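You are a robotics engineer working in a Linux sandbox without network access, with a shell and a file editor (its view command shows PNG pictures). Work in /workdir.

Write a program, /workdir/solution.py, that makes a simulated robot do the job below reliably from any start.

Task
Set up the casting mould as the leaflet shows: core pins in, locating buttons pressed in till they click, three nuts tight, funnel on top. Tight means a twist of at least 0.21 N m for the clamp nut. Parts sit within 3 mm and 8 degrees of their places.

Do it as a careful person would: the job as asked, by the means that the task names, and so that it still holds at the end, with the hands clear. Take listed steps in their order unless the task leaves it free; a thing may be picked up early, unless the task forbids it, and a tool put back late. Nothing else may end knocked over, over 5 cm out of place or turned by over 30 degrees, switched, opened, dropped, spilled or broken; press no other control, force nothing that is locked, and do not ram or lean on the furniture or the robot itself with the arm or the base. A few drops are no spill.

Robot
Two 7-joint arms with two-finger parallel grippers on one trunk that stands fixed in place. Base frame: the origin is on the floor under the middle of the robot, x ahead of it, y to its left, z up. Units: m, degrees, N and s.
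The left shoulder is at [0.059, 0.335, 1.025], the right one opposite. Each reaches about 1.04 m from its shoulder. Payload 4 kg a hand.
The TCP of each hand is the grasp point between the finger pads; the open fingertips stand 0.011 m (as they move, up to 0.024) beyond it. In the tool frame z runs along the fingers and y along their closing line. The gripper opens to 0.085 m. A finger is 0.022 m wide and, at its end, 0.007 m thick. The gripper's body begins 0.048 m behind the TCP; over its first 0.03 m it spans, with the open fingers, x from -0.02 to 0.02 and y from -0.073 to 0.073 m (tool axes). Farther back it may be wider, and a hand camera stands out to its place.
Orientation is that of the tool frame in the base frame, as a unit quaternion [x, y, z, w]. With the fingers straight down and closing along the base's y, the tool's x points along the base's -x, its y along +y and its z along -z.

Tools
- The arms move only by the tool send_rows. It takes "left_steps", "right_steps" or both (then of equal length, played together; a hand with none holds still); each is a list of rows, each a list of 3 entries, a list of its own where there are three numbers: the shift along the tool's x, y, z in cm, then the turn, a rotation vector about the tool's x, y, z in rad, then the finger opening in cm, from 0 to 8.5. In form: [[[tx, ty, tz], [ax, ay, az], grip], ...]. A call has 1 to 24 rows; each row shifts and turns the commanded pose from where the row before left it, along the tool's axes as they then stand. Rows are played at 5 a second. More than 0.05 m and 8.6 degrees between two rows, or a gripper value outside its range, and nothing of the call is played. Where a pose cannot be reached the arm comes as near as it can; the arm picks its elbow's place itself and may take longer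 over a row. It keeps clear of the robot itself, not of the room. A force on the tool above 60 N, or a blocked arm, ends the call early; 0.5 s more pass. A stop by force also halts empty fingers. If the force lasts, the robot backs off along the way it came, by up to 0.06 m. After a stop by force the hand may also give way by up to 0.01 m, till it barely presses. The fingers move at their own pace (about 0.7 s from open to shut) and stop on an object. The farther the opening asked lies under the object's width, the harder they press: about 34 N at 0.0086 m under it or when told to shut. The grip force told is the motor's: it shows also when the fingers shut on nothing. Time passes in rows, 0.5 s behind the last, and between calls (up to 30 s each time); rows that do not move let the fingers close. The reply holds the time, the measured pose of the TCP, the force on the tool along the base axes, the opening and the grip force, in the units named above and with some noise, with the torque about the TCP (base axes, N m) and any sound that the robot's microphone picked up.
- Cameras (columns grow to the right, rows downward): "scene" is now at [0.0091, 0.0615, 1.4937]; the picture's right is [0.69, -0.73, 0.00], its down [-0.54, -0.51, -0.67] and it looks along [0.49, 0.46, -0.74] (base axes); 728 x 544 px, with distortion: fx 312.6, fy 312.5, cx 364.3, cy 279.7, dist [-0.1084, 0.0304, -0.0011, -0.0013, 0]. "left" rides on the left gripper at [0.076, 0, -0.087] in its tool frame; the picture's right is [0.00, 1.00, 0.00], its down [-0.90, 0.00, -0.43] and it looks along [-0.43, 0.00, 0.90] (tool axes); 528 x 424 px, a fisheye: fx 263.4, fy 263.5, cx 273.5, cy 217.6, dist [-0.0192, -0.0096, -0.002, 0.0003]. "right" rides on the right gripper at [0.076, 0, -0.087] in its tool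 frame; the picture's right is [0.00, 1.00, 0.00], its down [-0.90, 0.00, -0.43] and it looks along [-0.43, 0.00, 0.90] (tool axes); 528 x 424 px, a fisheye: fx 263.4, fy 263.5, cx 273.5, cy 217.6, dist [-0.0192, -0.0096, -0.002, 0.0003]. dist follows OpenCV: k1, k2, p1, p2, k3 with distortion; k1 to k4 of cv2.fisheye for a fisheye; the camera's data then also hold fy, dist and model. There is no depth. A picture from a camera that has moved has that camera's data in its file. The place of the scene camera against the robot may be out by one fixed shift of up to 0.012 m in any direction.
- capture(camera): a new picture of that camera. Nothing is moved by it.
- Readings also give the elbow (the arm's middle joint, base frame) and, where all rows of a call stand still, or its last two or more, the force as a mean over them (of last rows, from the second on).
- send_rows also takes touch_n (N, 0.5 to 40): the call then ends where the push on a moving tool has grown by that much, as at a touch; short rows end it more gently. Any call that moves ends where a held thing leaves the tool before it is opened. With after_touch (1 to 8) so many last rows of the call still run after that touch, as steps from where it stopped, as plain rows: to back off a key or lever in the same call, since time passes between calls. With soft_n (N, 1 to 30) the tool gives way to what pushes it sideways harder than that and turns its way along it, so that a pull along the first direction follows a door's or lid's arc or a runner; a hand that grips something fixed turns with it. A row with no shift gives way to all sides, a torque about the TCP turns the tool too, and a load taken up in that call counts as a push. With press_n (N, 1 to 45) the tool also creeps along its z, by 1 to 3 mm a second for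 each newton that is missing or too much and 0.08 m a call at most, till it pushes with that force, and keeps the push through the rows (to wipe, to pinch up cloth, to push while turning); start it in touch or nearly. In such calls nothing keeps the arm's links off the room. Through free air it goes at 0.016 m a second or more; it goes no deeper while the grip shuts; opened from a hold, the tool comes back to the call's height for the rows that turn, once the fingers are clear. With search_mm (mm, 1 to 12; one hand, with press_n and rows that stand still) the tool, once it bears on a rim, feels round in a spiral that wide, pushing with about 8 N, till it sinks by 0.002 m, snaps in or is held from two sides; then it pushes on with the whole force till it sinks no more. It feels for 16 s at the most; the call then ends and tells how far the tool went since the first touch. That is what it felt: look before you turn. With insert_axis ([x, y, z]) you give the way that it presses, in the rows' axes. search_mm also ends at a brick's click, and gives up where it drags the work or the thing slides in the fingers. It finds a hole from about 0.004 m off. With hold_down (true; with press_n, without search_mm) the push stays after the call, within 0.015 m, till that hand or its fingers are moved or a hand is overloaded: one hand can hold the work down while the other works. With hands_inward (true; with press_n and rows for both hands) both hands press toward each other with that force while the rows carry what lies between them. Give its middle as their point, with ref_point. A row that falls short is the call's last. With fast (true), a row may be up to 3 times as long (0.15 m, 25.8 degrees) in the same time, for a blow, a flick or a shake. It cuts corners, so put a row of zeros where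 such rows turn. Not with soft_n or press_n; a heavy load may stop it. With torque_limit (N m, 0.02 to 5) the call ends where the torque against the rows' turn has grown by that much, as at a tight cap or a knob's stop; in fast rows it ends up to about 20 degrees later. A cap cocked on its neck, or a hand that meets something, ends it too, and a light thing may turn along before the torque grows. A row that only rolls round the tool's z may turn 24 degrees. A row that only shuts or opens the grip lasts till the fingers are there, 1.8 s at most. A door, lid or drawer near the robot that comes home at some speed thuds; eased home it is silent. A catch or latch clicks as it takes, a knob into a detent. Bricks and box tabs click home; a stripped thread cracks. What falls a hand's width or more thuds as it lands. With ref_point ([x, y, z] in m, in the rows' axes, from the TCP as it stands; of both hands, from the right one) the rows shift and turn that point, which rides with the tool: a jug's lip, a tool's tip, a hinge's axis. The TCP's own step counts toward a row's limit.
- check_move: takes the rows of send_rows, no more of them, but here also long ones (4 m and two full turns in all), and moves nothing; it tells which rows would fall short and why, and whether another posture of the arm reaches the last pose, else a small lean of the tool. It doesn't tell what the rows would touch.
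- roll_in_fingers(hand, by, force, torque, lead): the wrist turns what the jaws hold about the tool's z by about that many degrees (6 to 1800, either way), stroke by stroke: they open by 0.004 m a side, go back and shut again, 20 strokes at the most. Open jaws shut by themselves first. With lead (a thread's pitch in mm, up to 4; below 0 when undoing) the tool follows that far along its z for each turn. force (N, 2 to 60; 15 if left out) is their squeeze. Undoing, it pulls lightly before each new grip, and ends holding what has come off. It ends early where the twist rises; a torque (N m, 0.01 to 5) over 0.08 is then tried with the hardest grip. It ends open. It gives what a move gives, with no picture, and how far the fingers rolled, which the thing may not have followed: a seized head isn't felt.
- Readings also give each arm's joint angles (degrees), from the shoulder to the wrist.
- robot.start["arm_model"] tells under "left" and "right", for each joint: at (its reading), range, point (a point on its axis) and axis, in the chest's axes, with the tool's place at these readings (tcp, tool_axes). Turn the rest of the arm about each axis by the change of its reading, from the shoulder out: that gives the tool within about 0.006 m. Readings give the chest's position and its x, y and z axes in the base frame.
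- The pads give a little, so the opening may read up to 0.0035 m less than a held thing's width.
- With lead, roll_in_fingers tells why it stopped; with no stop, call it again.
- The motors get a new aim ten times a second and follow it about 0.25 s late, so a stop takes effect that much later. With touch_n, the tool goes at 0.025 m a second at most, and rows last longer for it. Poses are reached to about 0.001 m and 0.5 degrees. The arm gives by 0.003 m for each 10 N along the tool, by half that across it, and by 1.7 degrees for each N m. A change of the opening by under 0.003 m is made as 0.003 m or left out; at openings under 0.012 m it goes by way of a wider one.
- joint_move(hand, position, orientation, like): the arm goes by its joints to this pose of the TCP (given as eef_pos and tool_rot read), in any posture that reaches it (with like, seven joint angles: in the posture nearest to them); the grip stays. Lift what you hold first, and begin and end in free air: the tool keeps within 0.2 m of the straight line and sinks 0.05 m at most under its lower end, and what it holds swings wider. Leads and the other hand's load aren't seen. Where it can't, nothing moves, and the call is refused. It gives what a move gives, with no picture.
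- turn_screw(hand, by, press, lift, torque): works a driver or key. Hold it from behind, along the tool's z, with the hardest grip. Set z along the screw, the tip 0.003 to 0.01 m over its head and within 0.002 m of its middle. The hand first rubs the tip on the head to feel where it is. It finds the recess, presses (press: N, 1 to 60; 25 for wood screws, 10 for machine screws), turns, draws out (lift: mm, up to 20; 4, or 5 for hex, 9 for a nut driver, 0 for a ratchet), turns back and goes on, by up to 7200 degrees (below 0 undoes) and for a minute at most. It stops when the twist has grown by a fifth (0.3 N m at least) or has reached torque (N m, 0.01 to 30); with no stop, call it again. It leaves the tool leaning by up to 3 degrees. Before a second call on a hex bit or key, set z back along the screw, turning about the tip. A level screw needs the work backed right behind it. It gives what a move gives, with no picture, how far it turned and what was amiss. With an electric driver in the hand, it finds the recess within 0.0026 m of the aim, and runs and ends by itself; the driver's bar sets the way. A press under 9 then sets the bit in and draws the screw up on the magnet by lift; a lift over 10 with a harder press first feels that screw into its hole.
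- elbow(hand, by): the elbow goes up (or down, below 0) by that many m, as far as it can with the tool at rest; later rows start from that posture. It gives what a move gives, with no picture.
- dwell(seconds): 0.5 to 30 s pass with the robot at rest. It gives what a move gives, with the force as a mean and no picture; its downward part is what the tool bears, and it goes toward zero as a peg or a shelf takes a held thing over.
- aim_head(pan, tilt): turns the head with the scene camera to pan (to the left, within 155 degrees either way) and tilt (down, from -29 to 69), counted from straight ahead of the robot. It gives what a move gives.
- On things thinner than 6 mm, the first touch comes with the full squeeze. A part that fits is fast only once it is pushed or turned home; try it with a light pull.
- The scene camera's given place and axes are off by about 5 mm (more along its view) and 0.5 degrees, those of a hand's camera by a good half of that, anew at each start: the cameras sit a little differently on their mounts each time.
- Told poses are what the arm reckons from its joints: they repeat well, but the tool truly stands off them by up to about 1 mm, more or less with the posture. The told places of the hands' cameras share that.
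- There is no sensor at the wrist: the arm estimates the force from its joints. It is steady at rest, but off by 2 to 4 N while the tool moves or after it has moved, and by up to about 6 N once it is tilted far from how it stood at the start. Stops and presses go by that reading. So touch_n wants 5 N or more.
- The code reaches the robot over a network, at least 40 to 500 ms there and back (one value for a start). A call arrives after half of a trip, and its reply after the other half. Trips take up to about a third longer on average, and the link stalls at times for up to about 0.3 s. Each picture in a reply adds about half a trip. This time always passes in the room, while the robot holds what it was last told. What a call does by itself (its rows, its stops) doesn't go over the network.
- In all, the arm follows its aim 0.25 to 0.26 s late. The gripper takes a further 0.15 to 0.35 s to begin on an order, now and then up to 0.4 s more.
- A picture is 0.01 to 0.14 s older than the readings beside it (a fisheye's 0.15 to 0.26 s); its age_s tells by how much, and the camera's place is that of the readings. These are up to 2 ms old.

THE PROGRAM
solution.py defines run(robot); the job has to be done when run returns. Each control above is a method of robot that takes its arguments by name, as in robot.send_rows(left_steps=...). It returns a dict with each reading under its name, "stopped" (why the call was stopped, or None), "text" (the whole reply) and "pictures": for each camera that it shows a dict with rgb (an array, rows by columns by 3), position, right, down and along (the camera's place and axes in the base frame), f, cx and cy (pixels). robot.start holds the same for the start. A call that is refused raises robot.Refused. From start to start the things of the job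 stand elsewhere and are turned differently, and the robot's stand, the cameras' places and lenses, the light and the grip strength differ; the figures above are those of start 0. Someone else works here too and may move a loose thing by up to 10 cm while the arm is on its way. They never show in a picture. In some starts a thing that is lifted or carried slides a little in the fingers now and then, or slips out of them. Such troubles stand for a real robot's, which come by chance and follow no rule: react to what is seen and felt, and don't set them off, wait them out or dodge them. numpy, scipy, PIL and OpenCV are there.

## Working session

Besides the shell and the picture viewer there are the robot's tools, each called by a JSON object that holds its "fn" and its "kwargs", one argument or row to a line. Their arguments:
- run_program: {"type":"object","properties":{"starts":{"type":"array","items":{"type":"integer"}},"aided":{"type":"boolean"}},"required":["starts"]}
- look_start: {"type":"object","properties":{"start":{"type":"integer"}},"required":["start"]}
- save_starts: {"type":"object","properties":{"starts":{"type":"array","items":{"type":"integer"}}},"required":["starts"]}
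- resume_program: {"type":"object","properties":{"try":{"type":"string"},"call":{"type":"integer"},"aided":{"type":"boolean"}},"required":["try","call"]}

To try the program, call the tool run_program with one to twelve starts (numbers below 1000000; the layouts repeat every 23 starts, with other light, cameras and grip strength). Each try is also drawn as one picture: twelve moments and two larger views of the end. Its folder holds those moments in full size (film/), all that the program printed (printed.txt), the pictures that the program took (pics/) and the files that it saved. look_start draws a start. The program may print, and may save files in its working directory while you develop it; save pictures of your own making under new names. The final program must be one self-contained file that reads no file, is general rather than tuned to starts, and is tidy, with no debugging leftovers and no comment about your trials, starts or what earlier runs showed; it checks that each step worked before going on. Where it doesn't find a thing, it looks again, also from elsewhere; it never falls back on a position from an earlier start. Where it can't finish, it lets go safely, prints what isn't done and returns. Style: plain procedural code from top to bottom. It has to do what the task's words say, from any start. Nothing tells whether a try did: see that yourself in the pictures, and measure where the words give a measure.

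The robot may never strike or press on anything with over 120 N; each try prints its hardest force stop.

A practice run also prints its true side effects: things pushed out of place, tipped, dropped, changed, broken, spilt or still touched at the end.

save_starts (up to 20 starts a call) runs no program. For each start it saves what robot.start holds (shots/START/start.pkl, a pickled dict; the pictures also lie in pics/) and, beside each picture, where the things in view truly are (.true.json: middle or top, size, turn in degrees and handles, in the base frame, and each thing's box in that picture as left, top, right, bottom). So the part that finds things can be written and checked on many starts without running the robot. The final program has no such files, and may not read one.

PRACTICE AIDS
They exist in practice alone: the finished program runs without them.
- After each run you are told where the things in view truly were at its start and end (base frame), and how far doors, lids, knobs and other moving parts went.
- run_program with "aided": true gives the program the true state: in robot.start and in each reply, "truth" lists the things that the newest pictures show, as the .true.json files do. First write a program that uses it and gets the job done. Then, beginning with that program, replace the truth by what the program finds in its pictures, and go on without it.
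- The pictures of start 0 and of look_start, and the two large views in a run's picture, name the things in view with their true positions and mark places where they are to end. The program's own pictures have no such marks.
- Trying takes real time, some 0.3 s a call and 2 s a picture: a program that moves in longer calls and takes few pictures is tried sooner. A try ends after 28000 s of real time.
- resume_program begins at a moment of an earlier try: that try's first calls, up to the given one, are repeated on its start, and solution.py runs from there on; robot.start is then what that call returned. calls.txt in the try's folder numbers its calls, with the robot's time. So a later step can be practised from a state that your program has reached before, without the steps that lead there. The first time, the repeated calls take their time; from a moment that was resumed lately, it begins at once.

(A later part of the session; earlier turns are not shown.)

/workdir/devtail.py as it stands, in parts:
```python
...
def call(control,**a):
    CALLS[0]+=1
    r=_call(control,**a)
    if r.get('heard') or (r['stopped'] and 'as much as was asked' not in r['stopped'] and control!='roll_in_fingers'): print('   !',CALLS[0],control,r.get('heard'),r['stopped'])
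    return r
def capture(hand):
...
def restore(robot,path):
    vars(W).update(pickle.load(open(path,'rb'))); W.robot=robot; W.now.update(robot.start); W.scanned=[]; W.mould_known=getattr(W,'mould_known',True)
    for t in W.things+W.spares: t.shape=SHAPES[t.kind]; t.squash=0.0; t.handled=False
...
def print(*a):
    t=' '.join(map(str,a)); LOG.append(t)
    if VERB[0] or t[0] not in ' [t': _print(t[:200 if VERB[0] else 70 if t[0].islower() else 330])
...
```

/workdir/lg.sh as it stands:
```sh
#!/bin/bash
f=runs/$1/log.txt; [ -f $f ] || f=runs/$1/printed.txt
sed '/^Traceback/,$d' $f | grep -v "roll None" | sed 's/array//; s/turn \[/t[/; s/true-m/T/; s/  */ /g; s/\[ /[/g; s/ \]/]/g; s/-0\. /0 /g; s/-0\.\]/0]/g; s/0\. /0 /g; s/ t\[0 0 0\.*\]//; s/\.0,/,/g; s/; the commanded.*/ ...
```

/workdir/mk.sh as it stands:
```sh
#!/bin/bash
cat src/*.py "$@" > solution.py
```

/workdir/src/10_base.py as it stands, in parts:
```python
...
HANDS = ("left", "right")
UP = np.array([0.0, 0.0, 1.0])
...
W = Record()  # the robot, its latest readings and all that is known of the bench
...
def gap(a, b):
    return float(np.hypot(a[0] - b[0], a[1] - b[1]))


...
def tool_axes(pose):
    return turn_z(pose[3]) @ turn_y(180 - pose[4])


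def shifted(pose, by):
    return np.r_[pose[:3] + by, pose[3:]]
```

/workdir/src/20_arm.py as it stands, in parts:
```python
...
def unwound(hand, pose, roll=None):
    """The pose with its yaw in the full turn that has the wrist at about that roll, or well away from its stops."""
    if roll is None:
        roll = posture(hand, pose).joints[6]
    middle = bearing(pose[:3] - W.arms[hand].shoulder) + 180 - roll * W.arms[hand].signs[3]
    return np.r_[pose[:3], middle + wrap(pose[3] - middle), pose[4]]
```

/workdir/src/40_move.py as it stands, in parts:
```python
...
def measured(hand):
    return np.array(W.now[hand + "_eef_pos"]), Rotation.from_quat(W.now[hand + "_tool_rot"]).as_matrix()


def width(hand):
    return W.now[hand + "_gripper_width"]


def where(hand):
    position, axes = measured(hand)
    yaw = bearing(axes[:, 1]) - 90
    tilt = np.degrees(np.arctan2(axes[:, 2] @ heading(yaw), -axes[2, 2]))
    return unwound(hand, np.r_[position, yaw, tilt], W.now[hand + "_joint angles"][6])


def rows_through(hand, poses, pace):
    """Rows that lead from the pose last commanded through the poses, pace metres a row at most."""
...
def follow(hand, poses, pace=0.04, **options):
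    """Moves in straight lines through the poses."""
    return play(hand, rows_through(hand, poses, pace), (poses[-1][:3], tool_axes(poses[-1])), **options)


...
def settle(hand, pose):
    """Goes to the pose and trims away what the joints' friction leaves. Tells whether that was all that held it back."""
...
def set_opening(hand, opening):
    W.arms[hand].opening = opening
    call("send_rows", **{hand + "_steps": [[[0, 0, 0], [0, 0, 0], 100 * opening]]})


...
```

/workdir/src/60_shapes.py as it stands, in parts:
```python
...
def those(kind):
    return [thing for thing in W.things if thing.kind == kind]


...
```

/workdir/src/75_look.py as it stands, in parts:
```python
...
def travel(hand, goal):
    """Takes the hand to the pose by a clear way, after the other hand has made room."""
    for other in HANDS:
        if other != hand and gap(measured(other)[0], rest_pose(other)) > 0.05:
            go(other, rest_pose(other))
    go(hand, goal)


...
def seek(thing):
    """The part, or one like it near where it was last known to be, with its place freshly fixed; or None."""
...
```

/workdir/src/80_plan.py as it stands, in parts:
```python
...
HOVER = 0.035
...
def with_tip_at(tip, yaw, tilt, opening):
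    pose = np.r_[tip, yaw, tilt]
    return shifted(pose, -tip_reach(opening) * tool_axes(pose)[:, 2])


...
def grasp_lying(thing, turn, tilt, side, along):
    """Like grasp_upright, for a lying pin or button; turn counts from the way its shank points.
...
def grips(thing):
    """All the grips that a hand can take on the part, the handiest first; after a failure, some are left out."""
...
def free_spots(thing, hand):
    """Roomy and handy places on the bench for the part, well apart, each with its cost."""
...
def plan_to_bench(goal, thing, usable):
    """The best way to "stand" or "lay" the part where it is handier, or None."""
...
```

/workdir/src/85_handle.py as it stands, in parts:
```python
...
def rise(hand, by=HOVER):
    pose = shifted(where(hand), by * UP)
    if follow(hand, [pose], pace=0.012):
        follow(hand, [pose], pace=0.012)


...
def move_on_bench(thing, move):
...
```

```bash
cd /workdir && cat src/85_handle.py src/90_main.py
```

```text
# ---------------------------------------------------------------- picking and placing

def carried(hand):
    """The held part, moved to where the hand now has it."""
    held = W.arms[hand].held
    update(held.thing, as_held(held, *measured(hand)))
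    return held.thing


def fit_held_ring(thing, view, frame, give):
    """Fits a ring in the fingers, which squash it if it is rubber; give is 0 while it still lies on the bench."""
    freedom = [0.003, 0.003, 0.003 * give, 3 * give, 3 * give, 4, 0.03 * rubber(thing)]
    starts = [moved(thing, 0, frame @ np.radians([0, pitch * give, turn]), view.tool[0])
              for pitch in (0, -10, 10) for turn in (0, -8, 8)]
    best = max((refine(start, [view], freedom, frame=frame, ranges=FAR) for start in starts), key=lambda trial: trial.score)
    return refine(best, [view], freedom, frame=frame)


def look_in_hand(hand, view):
    """Takes from the picture how the part lies in the fingers, if it has slid or turned there. Tells whether it is seen."""
    thing, frame = carried(hand), turn_z(where(hand)[3])
    before = search(thing, [view], 0.0004, 0.0004)
    if ring(thing):
        found = fit_held_ring(thing, view, frame, 1)
    else:
        trials = {(sag, pitch): search(moved(thing, -0.001 * sag * UP, np.radians(pitch) * frame[:, 1]), [view], 0.0004, 0.0004)
                  for sag in range(-2, 9) for pitch in range(-18, 19, 3)}
        found = trials[max(trials, key=lambda key: trials[key].score - 0.01 * abs(key[0]) - 0.004 * abs(key[1]))]
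    note("slid", found, before)
    if convincing(found) and found.score > before.score + (0.03 if ring(thing) else 0.1):
        update(thing, found)
        W.arms[hand].held = in_hand(thing, *measured(hand))
    return convincing(found)


def rise(hand, by=HOVER):
    pose = shifted(where(hand), by * UP)
    if follow(hand, [pose], pace=0.012):
        follow(hand, [pose], pace=0.012)


def shut(hand, thing, breadth):
    """Shuts the fingers on the part. Of a rubber one it tells, from two forces, at what opening they just hold it."""
    if not rubber(thing):
        set_opening(hand, 0)
        return 0
    set_opening(hand, breadth - 0.004)
    light = W.now[hand + "_grip_force"]
    set_opening(hand, 0)
    return breadth - 0.004 + 0.0086 * (light - 4.5) / max(W.now[hand + "_grip_force"], 15)


def pick(thing, grip):
    """Takes the part and lifts it a little."""
    hand, arm, hiding = grip.hand, W.arms[grip.hand], solids_among(others(thing))
    arm.opening = grip.opening
    travel(hand, shifted(grip.pose, HOVER * UP))
    view = balance(capture(hand))
    if outline(thing, view, hiding).share > (0.1 if ring(thing) else 0.6):
        found = thing if small(thing) else touch_up(thing, [view], hiding)
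        note("hover", found, thing)
        if not convincing(found) or resemblance(found, [view], hiding) < 0.4:
            raise Trouble("the %s is no longer where it was" % thing.kind)
        update(thing, found)
    pose = unwound(hand, grasp(thing, grip.choice)[0])
    deeper = 0.004 * (lying(thing) and not propped(thing))
    if follow(hand, [shifted(pose, 0.02 * UP), shifted(pose, -deeper * UP)], pace=0.003 if deeper else 0.005, touch_n=7):
        note("felt", where(hand)[2] - pose[2])
        if not deeper or where(hand)[2] > pose[2] + 0.0015:
            raise Trouble("the fingers met something on their way down to the %s" % thing.kind)
        pose[2] = where(hand)[2] + 0.0007
    if not settle(hand, pose):
        raise Trouble("the hand is held up beside the %s" % thing.kind)
    grip.eased = shut(hand, thing, grip.width)
    position, axes = measured(hand)
    if ring(thing):
        found = fit_held_ring(thing, balance(capture(hand)), turn_z(pose[3]), 0)
    else:
        found = moved(thing, axes[:, 1] * ((position - middle(thing)) @ axes[:, 1]))
    note("hand", found, thing)
    give = 0.012 if lying(thing) or ring(thing) else 0.005
    if not max(grip.width - give, 0.005) < width(hand) < grip.width + 0.004 or (ring(thing) and not convincing(found)):
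        set_opening(hand, grip.opening)
        raise Trouble("the fingers did not get the %s" % thing.kind)
    update(thing, found)
    arm.held, arm.grip, grip.pose, W.things = in_hand(thing, position, axes), grip, pose, others(thing)
    rise(hand, 0.02)


def let_go(hand):
    arm, thing = W.arms[hand], carried(hand)
    set_opening(hand, arm.grip.opening)
    arm.held, thing.squash, thing.handled = None, 0.0, True
    W.things.append(thing)
    rise(hand)


def set_down(hand, pose):
    """Lowers the held part onto what is under it at that pose of the hand, and lets go."""
    pose = unwound(hand, pose)
    travel(hand, shifted(pose, 0.02 * UP))
    follow(hand, [shifted(pose, 0.003 * UP), shifted(pose, -0.0005 * UP)], pace=0.003, touch_n=8)
    let_go(hand)


def move_on_bench(thing, move):
    pick(thing, move.grip)
    hand = move.grip.hand
    if move.goal == "stand":
        set_down(hand, upright_pose(W.arms[hand].held, move.place, move.yaw))
    else:
        set_down(hand, laying_pose(move.grip, move.place, move.yaw))


def make_room(thing):
    """Moves aside the loose part that is nearest to one that no hand can get at."""
    near = [(distances(middle(thing)[None] * [1, 1, 0], solids_of(other))[0], k) for k, other in enumerate(W.things)
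            if other is not thing and other.kind in STEPS and not other.seated]
    for distance, k in sorted(near)[:1]:
        other = seek(W.things[k]) if distance < 0.04 else None
        move = other and plan_to_bench("lay" if lying(other) else "stand", other, grips(other))
        if move:
            return move_on_bench(other, move)
    raise Trouble("no hand can take the %s" % thing.kind)


def host_of(seat):
    """The part of the mould whose holes or studs the seat belongs to."""
    return the({"pin": "lower", "button": "lower", "funnel": "plate"}.get(seat.kind, "table"))


def refit_mould(host, views):
    """Corrects the mould's place by what the pictures show of one of its parts. Tells whether that was there."""
    loads = [carried(hand) for hand in W.hands if W.arms[hand].held]
    found = touch_up(host, views, solids_among(others(host, the("table")) + loads))
    note("mould", found, host)
    W.mould_known = convincing(found) or found.score > 0.38
    if W.mould_known:
        update(host, found)
    return W.mould_known


def find_mould(host):
    """Fixes the place of the mould by two close pictures; if it is not there, looks around for it first."""
    hand = nearest_hand(host.position)
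    for _ in range(2):
        views = [look_at(hand, host)]
        views.append(look_at(hand, host, views))
        if refit_mould(host, views):
            return
        top, views = [thing for thing in mould() if thing.shape.period][-1], look_around(host.position)
        shifts = level_grid([0.02, 0.02], 0, 0.1, 0.04).reshape(-1, 3)
        found = max((fit(moved(top, shift), views, 0.022, []) for shift in shifts), key=lambda trial: trial.score)
        if convincing(found):
            update(top, found)
    raise Trouble("the mould is not found")


def highest_hole(thing):
    """The level of the ring's underside at the highest of its holes for the studs."""
    return thing.position[2] + (STUD_CIRCLE * heading(THIRDS) @ thing.axes[2]).max()


def slip_over_studs(hand, yaw):
    """Lowers the held ring over the studs. Where it lands on one, it is tried a little to one side.

    The holes of a squashed rubber ring do not match the studs, so the grip is eased as it comes to their tips;
    from there the ring may glide down ahead of the fingers.
    """
    arm = W.arms[hand]
    seat = seat_of(arm.held.thing.kind)
    guide = guide_length(seat)
    for ahead, aside, turn in ((0, 0, 0), (0, 0, 0), (0, 1, 0), (0, -1, 0), (1, 0, 0), (-1, 0, 0), (0, 0, 1), (0, 0, -1)):
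        seen = look_in_hand(hand, balance(capture(hand)))
        if not seen or abs(carried(hand).axes[:, 2] @ measured(hand)[1][:, 1]) > np.radians(3):
            raise Trouble("the %s lies askew in the fingers" % seat.kind)
        aim = moved(seat, turn_z(yaw) @ [0.001 * ahead, 0.001 * aside, 0], 0.014 * turn * UP)
        pose = unwound(hand, seating_pose(arm.held, aim, yaw))
        settle(hand, shifted(pose, (guide + 0.004) * UP))
        follow(hand, [shifted(pose, guide * UP)], pace=0.002)
        note("over", carried(hand), seat)
        set_opening(hand, arm.grip.eased)
        note("eased", hand)
        follow(hand, [shifted(pose, (guide - 0.01) * UP)], pace=0.001, touch_n=10)
        note("eased", hand)
        note("down", carried(hand).position[2] - seat.position[2])
        if look_in_hand(hand, balance(capture(hand))) and highest_hole(carried(hand)) < W.top + STUD_TOP - 0.005:
            follow(hand, [shifted(pose, -0.0005 * UP)], pace=0.003, touch_n=10)
            note("eased", hand)
            note("down", carried(hand).position[2] - seat.position[2])
            return
        set_opening(hand, 0)
        if width(hand) < 0.005:
            return
        rise(hand, 0.018)
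    W.mould_known = False
    raise Trouble("the %s does not go over the studs" % seat.kind)


def lower_into_seat(hand, index, yaw):
    """Lowers the held part into its hole or onto its stud. Where it lands on an edge, the hand feels round for the way in."""
    kind = W.arms[hand].held.thing.kind

    def entered():
        return carried(hand).position[2] - seat.position[2] < 0.65 * guide_length(seat) or "snap" in W.sounds

    for attempt in range(2):
        view = balance(capture(hand))
        if attempt and not small(seat_of(kind)):
            look_in_hand(hand, view)
        if not refit_mould(host_of(seat_of(kind)), [view]):
            raise Trouble("the mould is not where it was")
        seat = seat_of(kind, index)
        pose = unwound(hand, seating_pose(W.arms[hand].held, seat, yaw))
        settle(hand, shifted(pose, (guide_length(seat) + 0.006) * UP))
        note("over", carried(hand), seat)
        follow(hand, [shifted(pose, -0.008 * UP)], pace=0.002, touch_n=7)
        note("down", carried(hand).position[2] - seat.position[2])
        if not entered():
            play(hand, [], press_n=10, search_mm=4, insert_axis=(-UP @ tool_axes(pose)).tolist())
            note("down", carried(hand).position[2] - seat.position[2])
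        if entered():
            return
        rise(hand, 0.014)
    W.mould_known = False
    raise Trouble("the %s does not go in" % kind)


def put_in(thing, index, move):
    """Takes the part to its seat. A ring hides the studs, so the hand first looks at them from where it will bring it."""
    hand, seat = move.grip.hand, seat_of(thing.kind, index)
    if ring(thing):
        travel(hand, shifted(seating_pose(move.grip.held, seat, move.yaw), (guide_length(seat) + 0.025) * UP))
        if not refit_mould(host_of(seat), [balance(capture(hand))]):
            raise Trouble("the mould is not where it was")
    pick(thing, move.grip)
    W.seat_tried = True
    travel(hand, shifted(seating_pose(W.arms[hand].held, seat, move.yaw), (guide_length(seat) + 0.014) * UP))
    if ring(thing):
        slip_over_studs(hand, move.yaw)
    else:
        lower_into_seat(hand, index, move.yaw)
    if thing.kind == "button" and "snap" not in W.sounds:
        follow(hand, [shifted(where(hand), -0.012 * UP)], pace=0.002, touch_n=12)
    let_go(hand)
    thing.astray = True


def find_in_seat(seat):
    """The part as the pictures show it in its seat or on the way into it, or None."""
    hand, views = nearest_hand(seat.position), []
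    hiding = solids_of(the("lower")) if small(seat) else ()
    highest = {"pin": 0.005, "button": 0.005, "funnel": 0.008, "nut": 0.012}.get(seat.kind, guide_length(seat) - 0.005)
    W.things.append(seat)
    try:
        for _ in range(2):
            views.append(look_at(hand, seat, views))
            lifts = np.arange(-0.002, highest + 0.008, 0.008 if ring(seat) else 0.001)
            trials = [search(moved(seat, lift * UP), views, 0.001, 0.0005, solids=hiding) for lift in lifts]
            if ring(seat):
                trials = [refine(trial, views, [0.001, 0.001, 0.005, 3, 3, 1], ranges=FAR) for trial in trials]
            found = max(trials, key=lambda trial: trial.score)
            found.score *= resemblance(found, views, hiding)
            note("sits", found, seat)
            in_line = gap(found.position, seat.position) < 0.004 and -0.005 < found.position[2] - seat.position[2] < highest
            if in_line and convincing(found):
                return found
        return None
    finally:
        W.things = others(seat)


def from_above_pose(seat, level, opening):
    """A hand and its pose with the fingers straight down and their tips at that level over the seat."""
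    around = around_seat(seat, *[thing for thing in mould() if gap(thing.position, seat.position) < 0.005])
    poses = [(hand, unwound(hand, with_tip_at(seat.position + level * UP, yaw, 0, opening)))
             for hand in W.hands for yaw in range(0, 360, 15)]
    return min(poses, key=lambda item: rating(*item, opening, HOVER, around) + 0.3 * effort(where(item[0]), item[1]))


def press_home(button):
    """Presses the button with the shut fingertips, harder each time, till it clicks."""
    hand, pose = from_above_pose(button, button.shape.height, 0)
    W.arms[hand].opening = 0
    for force in (15, 25, 35):
        travel(hand, shifted(pose, 0.012 * UP))
        follow(hand, [shifted(pose, -0.012 * UP)], pace=0.002, touch_n=force)
        note("down", where(hand)[2] - pose[2])
        rise(hand, 0.025)
        if "snap" in W.sounds:
            return
    W.seat_tried = False
    lose("button", button.position)
    raise Trouble("the button does not click")


def press_down(thing, seat):
    """Presses a ring that has stuck on the studs down with the shut fingertips, on its high side."""
    for force in (15, 20, 25, 30):
        if thing is None:
            break
        if highest_hole(thing) < seat.position[2] + 0.003:
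            return
        high = bearing(-thing.axes[:, 2])
        spot = thing.position + (0.025 * heading(high) if rubber(thing) else 0.045 * heading(high - wrap(high - yaw_of(thing), 120)))
        hand, pose = from_above_pose(part(thing.kind, spot), thing.shape.height, 0)
        W.arms[hand].opening = 0
        travel(hand, shifted(pose, 0.015 * UP))
        follow(hand, [shifted(pose, (seat.position[2] - spot[2] - 0.003) * UP)], pace=0.003, touch_n=force)
        rise(hand, 0.06)
        thing = find_in_seat(seat)
    raise Trouble("the %s does not go down the studs" % seat.kind)


def tighten(nut):
    """Runs the nut down its thread till the wrist feels the twist; a lesser one is asked if the fingers slip."""
    opening = 0.044
    hand, pose = from_above_pose(nut, 0.005, opening)
    W.arms[hand].opening = opening
    travel(hand, shifted(pose, HOVER * UP))
    for torque in (0.3, 0.3, 0.3, 0.3, 0.3, 0.27, 0.25):
        settle(hand, pose)
        reply = call("roll_in_fingers", hand=hand, by=720, force=15, torque=torque, lead=1.25)
        note("roll", reply)
        W.arms[hand].command = measured(hand)
        if "twist at the wrist rose" in reply["text"]:
            return rise(hand)
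    raise Trouble("the nut does not get tight")


# ---------------------------------------------------------------- the job

def feel_bench():
    """Takes the bench's exact height from a light touch of the shut fingertips on a free spot."""
    table = the("table")
    for spot in list(free_spots(part("pin", table.position), nearest_hand(table.position)))[:3]:
        hand, pose = from_above_pose(part("pin", spot), 0, 0)
        W.arms[hand].opening = 0
        with suppress(Trouble):
            travel(hand, shifted(pose, 0.015 * UP))
            touched = follow(hand, [shifted(pose, -0.015 * UP)], pace=0.002, touch_n=6)
            error = where(hand)[2] - pose[2]
            rise(hand)
            note("felt", error)
            if touched and abs(error) < 0.005:
                W.top += error
                for thing in W.things + W.spares:
                    thing.position[2] += error
                return


def survey(askew):
    """Sets the hand cameras right and finds the bench and everything on it."""
    for arm in W.arms.values():
        arm.camera_fix = np.zeros(6)
    W.middle = find_station()
    W.top, W.bench, W.things = W.middle[2], None, []
    nearest, other = sorted(HANDS, key=lambda hand: gap(W.arms[hand].shoulder, W.middle))
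    W.hands = [nearest, other] if gap(W.arms[other].shoulder, W.middle) < 0.85 else [nearest]
    views = [view for hand in W.hands for view in overview(hand, askew)]
    W.middle = np.median([disc for disc in map(red_disc, views) if disc is not None] or [W.middle], axis=0)
    W.top = W.middle[2]
    calibrate([balance(view) for view in views], 0.0015, 0.018)
    calibrate(views, 0.0014, 0.008)
    away = bearing(W.middle) - 90
    yaw = away + wrap(yaw_of(find_rack(views)) - away, 180)
    foot = find_leaflet(views, yaw)
    find_bench(views, foot, yaw)
    views += scan()
    calibrate(views, 0.0014, 0.008)
    find_bench(views, foot, yaw)
    W.things = [find_rack(W.scanned)]
    take_stock(W.scanned)
    feel_bench()
    calibrate(views, 0.0011, 0.003, 0.00005)


def recover():
    """Frees the hands after a trouble: a part still held is put back, one that slipped is to be looked for."""
    for hand in W.hands:
        arm = W.arms[hand]
        arm.command = measured(hand)
        with suppress(Trouble):
            if arm.held:
                set_opening(hand, 0)
            rise(hand, max(W.top + STUD_TOP + HOVER - where(hand)[2], 0))
            if arm.held:
                set_down(hand, arm.grip.pose)
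                W.seat_tried = False
        if arm.held:
            drop(hand)
            set_opening(hand, arm.grip.opening)
            rise(hand)


def install(kind, index):
    """Brings one part into its seat and makes it fast there."""
    W.sounds, W.seat_tried = "", False
    for _ in range(16):
        try:
            if not W.mould_known:
                find_mould(host_of(seat_of(kind)))
            seat = seat_of(kind, index)
            found = W.seat_tried and find_in_seat(seat)
            if found:
                W.things = [thing for thing in W.things if not (thing.kind == kind and thing.astray)]
                if ring(seat):
                    press_down(found, seat)
                if kind == "button" and "snap" not in W.sounds:
                    press_home(seat)
                if kind == "nut":
                    tighten(seat)
                W.things.append(seat)
                return
            W.seat_tried = False
            thing = fetch(kind)
            move = plan(thing, seat)
            note("plan", thing, move)
            thing.failures += 1
            if move is None:
                make_room(thing)
            elif move.goal == "seat":
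                put_in(thing, index, move)
            else:
                move_on_bench(thing, move)
            thing.failures -= 1
        except Trouble as trouble:
            print("%s %d: %s" % (kind, index + 1, trouble))
            recover()
    raise Trouble("the %s could not be put in" % kind)


def get_ready():
    """Surveys the bench from the arms' rest poses; if that fails, again with other views."""
    for askew in (0, 25, 50):
        try:
            for hand in HANDS:
                swing_to(hand, rest_pose(hand))
            return survey(askew)
        except Trouble as trouble:
            print("survey: %s" % trouble)
            recover()
    raise Trouble("the bench could not be surveyed")


def run(robot):
    W.robot, W.now, W.sounds, W.chance = robot, dict(robot.start), "", np.random.default_rng(0)
    W.bench, W.things, W.hands, W.scanned, W.mould_known = None, [], [], [], False
    W.arms = {hand: read_arm(hand) for hand in HANDS}
    steps = [(kind, index) for kind, count in STEPS.items() for index in range(count)]
    try:
        get_ready()
        while steps:
            install(*steps[0])
            steps.pop(0)
        print("The mould is set up.")
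    except Trouble as trouble:
        print("Not done: %s (%s)" % (", ".join("%s %d" % (kind, index + 1) for kind, index in steps), trouble))
    for hand in W.hands:
        with suppress(Trouble):
            go(hand, rest_pose(hand))
```

```bash
cd /workdir && ls runs | tail -30 | tr '\n' ' '; echo; sed -n 258,272p runs/042_start66/calls.txt | cut -c1-260; ./lg.sh 042_start66 "saved button0" | head -40; cat e23.py
```

```text
035_start32 035_start34 035_start37 035_start41 036_start24 037_start24 038_start24 039_start46 039_start51 039_start54 039_start55 039_start57 039_start60 039_start61 039_start64 040_start60 041_start57 042_start50 042_start52 042_start53 042_start56 042_start58 042_start59 042_start62 042_start63 042_start65 042_start66 042_start67 042_start68 043_start66 
258 573.2 s send_rows
259 574.6 s send_rows
260 576.1 s send_rows
261 577.6 s send_rows
262 579.0 s send_rows
263 580.5 s send_rows
264 582.0 s send_rows
265 583.6 s send_rows
266 585.5 s send_rows
267 587.9 s send_rows
268 589.4 s send_rows
269 593.0 s send_rows
270 596.5 s send_rows
271 600.8 s send_rows
272 602.2 s dwell
[saved button0 at t=538.50]
 p43 plan button 0.40 [409.6 -62.1 876.8] L-180 ('stand', 'left', [0, 24, 1, 0.0], 200, '0.9') T [-0.6 0.1 0.2] yaw -177.0 tilt 90 t=550
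 p44 hover button 0.40 [0 0 0.] T [-0.6 0.1 0.2] yaw -177.0 tilt 90 
 p44 hand button 0.40 [0 -0.6 0.] T [-0.6 0.7 0.2] yaw -177.0 tilt 90 w13.1
 p44 way l 421 -63 918 y180 t24 > 398 -128 912 y200 t-66 t=583.6
 ! 265 thud stopped in row 2 (left hand): the held thing left the tool
button 1: the button slipped out of the fingers
 p48 plan button 0.50 [897.5 110.7 876.8] L36 ('lay', 'left', [165, -45, 0, 0.0], 120, '2.5') T [-0.5 -0.7 0.2] yaw 36.0 tilt 90 t=626
 p49 hover button 0.50 [0 0 0.] T [-0.5 -0.7 0.2] yaw 36.0 tilt 90 
 p49 hand button 0.50 [0.3 -0.8 0.] T [-0.7 0.1 0.2] yaw 36.0 tilt 90 w13.1
 p49 way l 888 106 916 y201 t-45 > 694 -41 1036 y120 t-45 > 608 9 916 y120 t-45 t=654.5
 p49 elbow q3 -19 [-0.1 -0.4 1.1] t=661.4
 p49 elbow q3 -9 [-0.1 -0.3 0.2] t=666.1
 p49 elbow q3 23 [0.2 0.3 0.7] t=676.8
 p49 elbow q3 73 [-0.8 0.8 -1.3] t=687.9
 p50 elbow q3 -21 [-0.2 0.7 0.4] t=700.3
 p51 plan button 0.47 [613. -0.4 876.8] L-59 ('stand', 'left', [0, 24, 1, 0.0], 220, '1.1') T [0 0.4 -0.8] yaw 30.0 tilt 90 t=703
 p51 elbow q3 28 [0.1 0.1 1.] t=719.9
 p52 hover button 0.47 [0 0 0.] T [0 0.4 -0.8] yaw 30.0 tilt 90 
 p52 hand button 0.47 [0.4 0.2 0.] T [-0.4 0.2 -0.8] yaw 30.0 tilt 90 w12.9
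 p52 way l 608 10 919 y301 t24 > 573 30 989 y301 t24 > 402 -134 912 y220 t-66 t=733.7
 p52 elbow q3 16 [0.1 0.3 0.5] t=737.4
 p52 elbow q3 20 [0.1 0.5 0.3] t=743.3
 p53 elbow q3 -23 [-1.1 0.4 0.1] t=767.7
 p54 plan button 0.44 [419.4 -120.5 880.1] ('seat', 'right', [75, 0, 0, 0.0], 315, '0.2') T [-0.4 1.5 -0.1] yaw -125.0 t=769
 p55 hover button 0.44 [0 0 0.] T [-0.4 1.5 -0.1] yaw -125.0 
 p55 hand button 0.44 [0 0 0.] T [-0.4 1.5 -0.1] yaw -125.0 w12.9
 p55 way r 419 -121 925 y75 t-0 > 549 -193 948 y315 t-0 > 607 -177 978 y315 t-0 > 646 -167 948 y315 t-0 t=790.8
 p55 elbow q3 -26 [-0.3 -0.3 0.1] t=799.1
 p55 elbow q3 -14 [-0.5 -0.3 -0.7] t=804.7
 p56 mould lower 0.74 [0.7 1.1 0] T [-1.1 0.2 -0.3] yaw 105.0 
 p56 over button 0.44 [-0.3 -0.4 12.8] t[0 -0.1 -75.] 
 p56 down 1.3 [([1.4, 0.1, -0.1])]
 ! 371 snap stopped in row 6 (right hand): touch
 p57 sits button 0.45 [1. 0 -2.] T [-1.7 -0.2 1.9] yaw 116.0 
[saved button1 at t=831.40]
 p62 elbow q3 13 [1.2 -0.4 -0.5] t=865.0
 p63 plan button 0.41 [470.8 -160.4 876.8] L-20 ('stand', 'right', [0, 30, 1, 0.0], 280, '1.0') T [-0.8 0.4 0.2] yaw -15.0 tilt 90 t=866
 p64 hover button 0.41 [0 0 0.] T [-0.8 0.4 0.2] yaw -15.0 tilt 90 
 p64 felt -1.2

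def watch(name,near,n=6):
    for _ in range(n):
        o=W.robot.capture(camera='scene')
        T=[x for x in o['truth'] if x['name']==name]
        x=T and min(T,key=lambda x:gap(x['centre'],near))
        print('W t=%s'%o.get('time'),x and (x['centre'],x['yaw'],x['tilt']),o.get('heard'))
def run(robot):
    restore(robot,'/workdir/runs/042_start66/state_button0.pkl'); hand='left'
    a=W.arms[hand]; a.command=measured(hand); a.opening=GRIP
    print('W',where(hand)*[1e3,1e3,1e3,1,1],width(hand),W.now['time'])
    watch('locating button',where(hand),1)
    goal=unwound(hand,np.array([.398,-.128,.912,200,-66])); here=where(hand)
    for s in np.linspace(0,1,13)[1:]:
        r=call('send_rows',left_steps=rows_through(hand,[here+s*(goal-here)],0.04)[:1]); a.command=measured(hand)
        print('W',r['stopped'],width(hand),r[hand+'_grip_force'],r['time'])
        watch('locating button',where(hand),1)
        if r['stopped']: break
    watch('locating button',where(hand),3)
GRIP=0
```

```bash
cd /workdir && for r in 039_start* 042_start*; do :; done; for d in runs/039_start* runs/042_start*; do r=$(basename $d); echo "== $r"; grep -nE "slipped|left the tool|thud" $d/log.txt | cut -c1-170; done; cat off2.py; cat ed.py
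```

```text
== 039_start46
== 039_start51
16:   ! 113 send_rows None stopped in row 4 (right hand): the held thing left the tool; the commanded pose is now the measured one
17:lower 1: the lower slipped out of the fingers
== 039_start54
== 039_start55
== 039_start57
== 039_start60
115:   ! 501 send_rows None stopped in row 6 (left hand): the held thing left the tool; the commanded pose is now the measured one
116:button 3: the button slipped out of the fingers
117:   ! 502 send_rows thud, thud None
== 039_start61
== 039_start64
== 042_start50
== 042_start52
== 042_start53
== 042_start56
165:   ! 656 send_rows None stopped in row 5 (right hand): the held thing left the tool; the commanded pose is now the measured one
166:nut 2: the nut slipped out of the fingers
== 042_start58
== 042_start59
25:   ! 131 send_rows None stopped in row 17 (right hand): the held thing left the tool; the commanded pose is now the measured one
== 042_start62
== 042_start63
75:   ! 299 send_rows None stopped in row 5 (right hand): the held thing left the tool; the commanded pose is now the measured one
76:button 2: the button slipped out of the fingers
81:   ! 321 send_rows None stopped in row 4 (right hand): the held thing left the tool; the commanded pose is now the measured one
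82:button 2: the button slipped out of the fingers
== 042_start65
== 042_start66
59:   ! 265 send_rows thud stopped in row 2 (left hand): the held thing left the tool; the commanded pose is now the measured one
60:button 1: the button slipped out of the fingers
== 042_start67
== 042_start68
from off import *
def load(path):
    s=int(path.rstrip('/').split('start')[-1]); setup(s)
    P=pickle.load(open(path+'/pics.pkl','rb')); f=sorted(glob.glob(path+'/state_*.pkl'),key=lambda f:'lower0' not in f)
    if f:
        d=pickle.load(open(f[0],'rb')); vars(W).update(d)
        for t in W.things+W.spares: t.shape=SHAPES[t.kind]; t.squash=0.0; t.handled=False
    return P
def V(P,k,state=True):
    c=dict(P[k]); c['rgb']=cv2.imdecode(c['rgb'],1)
    if state:
        W.top=c['top']; W.arms[c['hand']].camera_fix=c['fix']; W.things=[]
        for kind,p,a,s in c['things']:
            t=part(kind,p,a); t.seated=s; W.things.append(t)
    v=mv(c); v.c=c; return v
def sub(f,a,b):
    f='/workdir/src/'+f+'.py'; s=open(f).read(); assert a in s,(f,a); open(f,'w').write(s.replace(a,b))
def between(f,a,b,new):
    f='/workdir/src/'+f+'.py'; s=open(f).read(); i=s.index(a); j=s.index(b,i) if b else len(s); old=s[i:j]; open(f,'w').write(s[:i]+new+s[j:]); return old
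```

```bash
cd /workdir && cat > e23.py <<'EOF'

def watch(name,near,n=6):
    for _ in range(n):
        o=W.robot.capture(camera='scene')
        T=[x for x in o['truth'] if x['name']==name]
        x=T and min(T,key=lambda x:gap(x['centre'],near))
        print('W',x and (x['centre'],x['yaw'],x['tilt']),o.get('heard'))
def run(robot):
    restore(robot,'/workdir/runs/042_start66/state_button0.pkl'); hand='left'
    a=W.arms[hand]; a.command=measured(hand); a.opening=GRIP
    print('W',where(hand)*[1e3,1e3,1e3,1,1],width(hand),W.now['time'])
    set_opening(hand,GRIP)
    print('W',width(hand),W.now[hand+'_grip_force'],W.now['time'])
    rise(hand,0.02)
    watch('locating button',where(hand),1)
    goal=unwound(hand,np.array([.398,-.128,.912,200,-66])); here=where(hand)
    for s in np.linspace(0,1,13)[1:]:
        r=call('send_rows',left_steps=rows_through(hand,[here+s*(goal-here)],0.04)); a.command=measured(hand)
        print('W',r['stopped'],width(hand),r[hand+'_grip_force'],r['time'])
        watch('locating button',where(hand),1)
        if r['stopped']: break
    watch('locating button',where(hand),3)
GRIP=0
EOF
./mk.sh devtail.py e23.py
```

```text
(no output)
```

{"fn": "resume_program", "kwargs": {
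  "try": "042_start66",
  "call": 263,
  "aided": true
}}

```text
start 66: the program ran to its end; ended at 588 s after 8 calls; force stops 0; side effects: mould lock1 on the floor; picture: runs/044_start66/film.png
truly, at the start (base frame, m): mould table middle [0.619, -0.138, 0.907], turned -135.0 degrees; lower mould half middle [0.668, 0.053, 0.878], turned -115.0 degrees; core pin middle [0.512, 0.019, 0.882], turned -101.0 degrees; core pin middle [0.426, -0.111, 0.882], turned 17.0 degrees; core pin middle [0.46, -0.064, 0.888], turned -135.0 degrees; upper mould half middle [0.801, -0.065, 0.878], turned -150.0 degrees; clamp plate middle [0.787, 0.186, 0.874], turned 133.0 degrees; pouring funnel middle [0.629, -0.307, 0.893], turned -141.0 degrees; locating button middle [0.409, -0.062, 0.877], turned -177.0 degrees; locating button middle [0.47, -0.16, 0.877], turned -15.0 degrees; clamp nut middle [0.737, -0.414, 0.877], turned -45.0 degrees; clamp nut middle [0.721, -0.297, 0.877], turned -71.0 degrees; clamp nut middle [0.691, -0.375, 0.877], turned -136.0 degrees
truly, at the end (base frame, m): mould table middle [0.619, -0.138, 0.907], turned -135.0 degrees; lower mould half middle [0.618, -0.138, 0.892], turned 105.0 degrees; core pin middle [0.593, -0.114, 0.903], turned -11.0 degrees; core pin middle [0.653, -0.129, 0.903], turned -133.0 degrees; core pin middle [0.608, -0.173, 0.903], turned -135.0 degrees; upper mould half middle [0.801, -0.065, 0.878], turned -150.0 degrees; clamp plate middle [0.787, 0.186, 0.874], turned 133.0 degrees; pouring funnel middle [0.629, -0.307, 0.893], turned -141.0 degrees; locating button middle [0.632, 0.207, 0.007], turned -30.0 degrees; locating button middle [0.47, -0.16, 0.877], turned -15.0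 degrees; clamp nut middle [0.737, -0.414, 0.877], turned -45.0 degrees; clamp nut middle [0.721, -0.297, 0.877], turned -71.0 degrees; clamp nut middle [0.691, -0.375, 0.877], turned -136.0 degrees; top drawer middle [0.723, -0.044, 0.738], slid to 0.0 (shut 0.0, open 0.445); fan setting middle [0.305, -0.517, 0.807], turned -135.0 degrees; second drawer middle [0.723, -0.044, 0.592], slid to 0.0 (shut 0.0, open 0.445)
truly, parts that move: top drawer slides from 0 (shut) to 445 (open) mm: 0 at the start, 0 to 0 on the way, 0 at the end; second drawer slides from 0 (shut) to 445 (open) mm: 0 at the start, 0 to 0 on the way, 0 at the end
W [421.1 -62.4 898.1 180.5  24. ] 0.0228 580.5
W 0.0131 44.7 582.0
W ([0.409, -0.062, 0.896], 96.0, 90) None
W stopped in row 1 (left hand): the held thing left the tool; the commanded pose is now the measured one 0.0 36.2 585.4
W ([0.362, -0.094, 0.145], -66.0, 136) None
W ([0.47, -0.16, 0.877], -15.0, 90) None
W ([0.47, -0.16, 0.877], -15.0, 90) None
W ([0.47, -0.16, 0.877], -15.0, 90) None
```

```bash
cd /workdir && sed -i 's/^GRIP=0/GRIP=0.0118/' e23.py && ./mk.sh devtail.py e23.py
```

```text
(no output)
```

{"fn": "resume_program", "kwargs": {
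  "try": "042_start66",
  "call": 263,
  "aided": true
}}

```text
start 66: the program ran to its end; ended at 607 s after 31 calls; force stops 0; side effects: none; picture: runs/045_start66/film.png
truly, at the start (base frame, m): mould table middle [0.619, -0.138, 0.907], turned -135.0 degrees; lower mould half middle [0.668, 0.053, 0.878], turned -115.0 degrees; core pin middle [0.512, 0.019, 0.882], turned -101.0 degrees; core pin middle [0.426, -0.111, 0.882], turned 17.0 degrees; core pin middle [0.46, -0.064, 0.888], turned -135.0 degrees; upper mould half middle [0.801, -0.065, 0.878], turned -150.0 degrees; clamp plate middle [0.787, 0.186, 0.874], turned 133.0 degrees; pouring funnel middle [0.629, -0.307, 0.893], turned -141.0 degrees; locating button middle [0.409, -0.062, 0.877], turned -177.0 degrees; locating button middle [0.47, -0.16, 0.877], turned -15.0 degrees; clamp nut middle [0.737, -0.414, 0.877], turned -45.0 degrees; clamp nut middle [0.721, -0.297, 0.877], turned -71.0 degrees; clamp nut middle [0.691, -0.375, 0.877], turned -136.0 degrees
truly, at the end (base frame, m): mould table middle [0.619, -0.138, 0.907], turned -135.0 degrees; lower mould half middle [0.618, -0.138, 0.892], turned 105.0 degrees; core pin middle [0.593, -0.114, 0.903], turned -11.0 degrees; core pin middle [0.653, -0.129, 0.903], turned -133.0 degrees; core pin middle [0.608, -0.173, 0.903], turned -135.0 degrees; upper mould half middle [0.801, -0.065, 0.878], turned -150.0 degrees; clamp plate middle [0.787, 0.186, 0.874], turned 133.0 degrees; pouring funnel middle [0.629, -0.307, 0.893], turned -141.0 degrees; locating button middle [0.409, -0.061, 0.876], turned 91.0 degrees; locating button middle [0.47, -0.16, 0.877], turned -15.0 degrees; clamp nut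 middle [0.737, -0.414, 0.877], turned -45.0 degrees; clamp nut middle [0.721, -0.297, 0.877], turned -71.0 degrees; clamp nut middle [0.691, -0.375, 0.877], turned -136.0 degrees; top drawer middle [0.723, -0.044, 0.738], slid to 0.0 (shut 0.0, open 0.445); fan setting middle [0.305, -0.517, 0.807], turned -135.0 degrees
truly, parts that move: top drawer slides from 0 (shut) to 445 (open) mm: 0 at the start, 0 to 0 on the way, 0 at the end; second drawer slides from 0 (shut) to 445 (open) mm: 0 at the start, 0 to 0 on the way, 0 at the end
W [421.1 -62.4 898.1 180.5  24. ] 0.0228 580.5
W 0.0131 43.2 582.6
W ([0.409, -0.061, 0.876], 91.0, 90) None
W None 0.012 0.1 586.8
W ([0.409, -0.061, 0.876], 91.0, 90) None
W None 0.012 0.0 588.5
W ([0.409, -0.061, 0.876], 91.0, 90) None
W None 0.012 0.1 590.1
W ([0.409, -0.061, 0.876], 91.0, 90) None
W None 0.012 0.1 591.7
W ([0.409, -0.061, 0.876], 91.0, 90) None
W None 0.012 0.0 593.2
W ([0.409, -0.061, 0.876], 91.0, 90) None
W None 0.012 0.1 594.8
W ([0.409, -0.061, 0.876], 91.0, 90) None
W None 0.012 0.0 596.4
W ([0.409, -0.061, 0.876], 91.0, 90) None
W None 0.012 0.0 598.1
W ([0.409, -0.061, 0.876], 91.0, 90) None
W None 0.012 0.2 599.8
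W ([0.409, -0.061, 0.876], 91.0, 90) None
W None 0.012 0.1 601.6
W ([0.409, -0.061, 0.876], 91.0, 90) None
W None 0.012 0.1 603.6
W ([0.409, -0.061, 0.876], 91.0, 90) None
W None 0.012 0.0 605.1
W ([0.409, -0.061, 0.876], 91.0, 90) None
W ([0.409, -0.061, 0.876], 91.0, 90) None
W ([0.409, -0.061, 0.876], 91.0, 90) None
W ([0.409, -0.061, 0.876], 91.0, 90) None
```

```bash
cd /workdir && cat > e23.py <<'EOF'

def watch(name,near):
    o=W.robot.capture(camera='scene')
    T=[x for x in o['truth'] if x['name']==name]
    x=T and min(T,key=lambda x:gap(x['centre'],near))
    p,a=measured('left')
    return x and (((np.array(x['centre'])-p)@a*1000).round(1),x['yaw'],x['tilt'])
def run(robot):
    restore(robot,'/workdir/runs/042_start66/state_button0.pkl'); hand='left'
    a=W.arms[hand]; a.command=measured(hand); a.opening=0.023
    pose=unwound(hand,with_tip_at(np.array([0.411,-0.0622,W.top+0.0009]),180.5,0,0.013))
    rise(hand,0.02); follow(hand,[shifted(pose,0.02*UP)]); follow(hand,[pose],pace=0.003); settle(hand,pose)
    set_opening(hand,0)
    print('W',width(hand),W.now[hand+'_grip_force'],W.now['time'],watch('locating button',where(hand)))
    rise(hand,0.02)
    print('W',width(hand),W.now[hand+'_grip_force'],W.now['time'],watch('locating button',where(hand)))
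    here=where(hand); goal=here+[0.03,0.0,0.0,20,-20]
    for s in np.linspace(0,1,7)[1:]:
        r=call('send_rows',left_steps=rows_through(hand,[here+s*(goal-here)],0.04)); a.command=measured(hand)
        print('W',r['stopped'],width(hand),r[hand+'_grip_force'],r['time'],watch('locating button',where(hand)))
        if r['stopped']: break
EOF
./mk.sh devtail.py e23.py; for r in 039_start60 042_start63 042_start56; do echo == $r; ./lg.sh $r | grep -B7 -A3 "slipped out" | grep -v elbow; done
```

```text
== 039_start60
[saved button2 at t=906.30]
 p72 plan button 0.47 [544.6 -216.9 876.3] L-77 ('stand', 'left', [0, 24, 1, 0.0], 80, '1.4') T [0.4 -0.1 0.7] yaw -76.0 tilt 90 t=914
 p73 hover button 0.47 [0 0 0.] T [0.4 -0.1 0.7] yaw -76.0 tilt 90 
 p73 felt 0.4
 p73 hand button 0.47 [0.9 0.2 0] T [-0.5 -0.3 0.7] yaw -76.0 tilt 90 w12.8
 p73 way l 543 -205 918 y282 t24 > 516 -175 988 y282 t24 > 587 53 1031 y80 t-66 > 587 53 911 y80 t-66 t=947.8
 ! 501 None stopped in row 6 (left hand): the held thing left the tool
button 3: the button slipped out of the fingers
 ! 502 thud, thud None
== 042_start63
 p45 sits button 0.46 [0 0 -1.] T [0.3 -0.5 1.2] yaw 145.0 
[saved button1 at t=452.00]
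 p47 plan button 0.51 [279.8 -486.3 876.5] L-90 ('lay', 'right', [0, 0, 0, 0.0], 280, '0.5') T [0.2 0.3 0.5] yaw -91.0 tilt 90 t=461
 p48 hover button 0.51 [0 0 0.] T [0.2 0.3 0.5] yaw -91.0 tilt 90 
 p48 hand button 0.51 [0.7 0 0] T [-0.5 0.3 0.5] yaw -91.0 tilt 90 w13.2
 p48 way r 281 -484 917 y271 t-0 > 288 -395 945 y280 t0 > 500 -455 915 y280 t0 t=483.5
 ! 299 None stopped in row 5 (right hand): the held thing left the tool
button 2: the button slipped out of the fingers
 p52 plan button 0.53 [240.2 -499.6 876.5] L-149 ('stand', 'right', [0, 24, 1, 0.0], 60, '0.7') T [0.8 1.6 0.5] yaw -152.0 tilt 90 t=507
 p53 hover button 0.53 [0 0 0.] T [0.8 1.6 0.5] yaw -152.0 tilt 90 
 p53 felt -1.1
 p53 hand button 0.53 [0.1 -0.2 0.] T [0.7 1.9 0.5] yaw -152.0 tilt 90 w13.2
 ! 321 None stopped in row 4 (right hand): the held thing left the tool
button 2: the button slipped out of the fingers
== 042_start56
 p89 roll tight
[saved nut1 at t=1390.70]
 p90 plan nut 0.69 [756.1 -336.8 876.9] ('seat', 'right', [45, 10, 0, 0.0], 75, '0.3') T [0.9 -0.2 0.1] yaw -134.0 t=1396
 p91 hover nut 0.64 [0 0.6 0.] T [0.9 -0.8 0.1] yaw -134.0 
 p91 hand nut 0.64 [-0.3 0.3 0.] T [1.2 -1.1 0.1] yaw -134.0 w30.0
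 p91 way r 754 -337 917 y45 t10 > 714 -337 987 y45 t10 > 634 -79 986 y75 t10 t=1416.1
 ! 656 None stopped in row 5 (right hand): the held thing left the tool
nut 2: the nut slipped out of the fingers
 p92 sits nut 0.00 [1. 0.5 17.] T [27.8 -107. -16.9] yaw 158.0 
 p93 sits nut 0.00 [-0.5 1. 19.] T [29.3 -107.5 -18.9] yaw 158.0 
 p96 plan nut 0.71 [682.1 -385.4 876.9] ('seat', 'right', [105, 0, 0, 0.0], 75, '0.0') T [-0.1 -0.6 0.1] yaw 36.0 t=1444
```

{"fn": "resume_program", "kwargs": {
  "try": "042_start66",
  "call": 263,
  "aided": true
}}

```text
start 66: the program ran to its end; ended at 608 s after 24 calls; force stops 0; side effects: mould lock1 is still touched; picture: runs/046_start66/film.png
truly, at the start (base frame, m): mould table middle [0.619, -0.138, 0.907], turned -135.0 degrees; lower mould half middle [0.668, 0.053, 0.878], turned -115.0 degrees; core pin middle [0.512, 0.019, 0.882], turned -101.0 degrees; core pin middle [0.426, -0.111, 0.882], turned 17.0 degrees; core pin middle [0.46, -0.064, 0.888], turned -135.0 degrees; upper mould half middle [0.801, -0.065, 0.878], turned -150.0 degrees; clamp plate middle [0.787, 0.186, 0.874], turned 133.0 degrees; pouring funnel middle [0.629, -0.307, 0.893], turned -141.0 degrees; locating button middle [0.409, -0.062, 0.877], turned -177.0 degrees; locating button middle [0.47, -0.16, 0.877], turned -15.0 degrees; clamp nut middle [0.737, -0.414, 0.877], turned -45.0 degrees; clamp nut middle [0.721, -0.297, 0.877], turned -71.0 degrees; clamp nut middle [0.691, -0.375, 0.877], turned -136.0 degrees
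truly, at the end (base frame, m): mould table middle [0.619, -0.138, 0.907], turned -135.0 degrees; lower mould half middle [0.618, -0.138, 0.892], turned 105.0 degrees; core pin middle [0.653, -0.129, 0.903], turned -133.0 degrees; core pin middle [0.608, -0.173, 0.903], turned -135.0 degrees; upper mould half middle [0.801, -0.065, 0.878], turned -150.0 degrees; clamp plate middle [0.787, 0.186, 0.874], turned 133.0 degrees; pouring funnel middle [0.629, -0.307, 0.893], turned -141.0 degrees; locating button middle [0.447, -0.061, 0.898], turned -165.0 degrees; locating button middle [0.47, -0.16, 0.877], turned -15.0 degrees; clamp nut middle [0.737, -0.414, 0.877], turned -45.0 degrees; clamp nut middle [0.691, -0.375, 0.877], turned -136.0 degrees; top drawer middle [0.723, -0.044, 0.738], slid to 0.0 (shut 0.0, open 0.445); fan setting middle [0.305, -0.517, 0.807], turned -135.0 degrees; second drawer middle [0.723, -0.044, 0.592], slid to 0.0 (shut 0.0, open 0.445)
truly, parts that move: top drawer slides from 0 (shut) to 445 (open) mm: 0 at the start, 0 to 0 on the way, 0 at the end; second drawer slides from 0 (shut) to 445 (open) mm: 0 at the start, 0 to 0 on the way, 0 at the end
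W 0.0131 44.9 595.8 (array([-1.5, -0.5, 18.3]), 88.0, 90)
W 0.0131 44.8 598.0 (array([-1.8, -0.4, 18.8]), 88.0, 90)
W None 0.0131 45.1 599.6 (array([-1.1, -0.5, 18.3]), 155.0, 86)
W None 0.0131 44.2 601.1 (array([-1.5,  0.3, 18.8]), 173.0, 84)
W None 0.0131 44.7 602.7 (array([-1.3, -0.7, 18.2]), -178.0, 80)
W None 0.0131 44.4 604.4 (array([-1.9, -0.7, 18.5]), -173.0, 77)
W None 0.0131 44.9 606.0 (array([-2. ,  0. , 18.8]), -169.0, 73)
W None 0.0131 44.5 607.6 (array([-1.1, -0.5, 19.1]), -165.0, 70)
```

```bash
cd /workdir && cat > e23.py <<'EOF'

def trial(thing,turn,tilt,dz,du):
    hand='left'; arm=W.arms[hand]
    pose,br=grasp_lying(thing,turn,tilt,1,0); pose=unwound(hand,shifted(pose,-du*0.001*thing.axes[:,2]))
    arm.opening=0.023
    travel(hand,shifted(pose,HOVER*UP))
    t=follow(hand,[shifted(pose,0.02*UP),shifted(pose,-0.006*UP)],pace=0.003,touch_n=7)
    felt=where(hand)[2]-pose[2]
    pose[2]=where(hand)[2]+dz*0.001
    settle(hand,pose); set_opening(hand,0); w=[width(hand)]
    up=shifted(pose,0.012*UP)
    s=follow(hand,[up],pace=0.012); w.append(width(hand))
    tip=up[:3]+tool_axes(up)[:,2]*0.02
    q=up.copy(); q[4]+= -25 if tilt>0 else 25; q[:3]=tip-tool_axes(q)[:,2]*0.02
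    for p in (q,up,q,up):
        if width(hand)>0.005: s=follow(hand,[p]); w.append(width(hand))
    if width(hand)>0.005: follow(hand,[shifted(pose,0.0005*UP)],pace=0.003)
    set_opening(hand,0.023); rise(hand)
    print('W',tilt,dz,du,'felt %.1f'%(felt*1000),bool(t),np.array(w)*1000)
def run(robot):
    restore(robot,'/workdir/runs/042_start66/state_button0.pkl'); hand='left'
    for h in HANDS: W.arms[h].command=measured(h)
    a=W.arms[hand]; a.opening=0.023; W.hands=['left']; rise(hand); W.arms['right'].command=measured('right')
    thing=min(those('button'),key=lambda t:gap(t.position,where(hand)))
    thing=seek(thing)
    g=[g for g in grips(thing) if not g.choice[2]][0]
    m=plan_to_bench('lay',thing,[g]); print('W',g.choice,m.place,m.yaw,list(free_spots(thing,hand))[:8])
    move_on_bench(thing,m)
    for turn,tilt,dz,du in TR:
        thing=seek(thing)
        if not thing: print('W lost'); break
        try: trial(thing,turn,tilt,dz,du)
        except Trouble as e: print('W',e)
TR=[(0,24,0.7,0),(0,24,1.2,0),(0,24,1.7,0),(0,24,2.2,0),(0,24,2.7,0),(0,24,3.2,0)]
EOF
./mk.sh devtail.py e23.py
```

```text
(no output)
```

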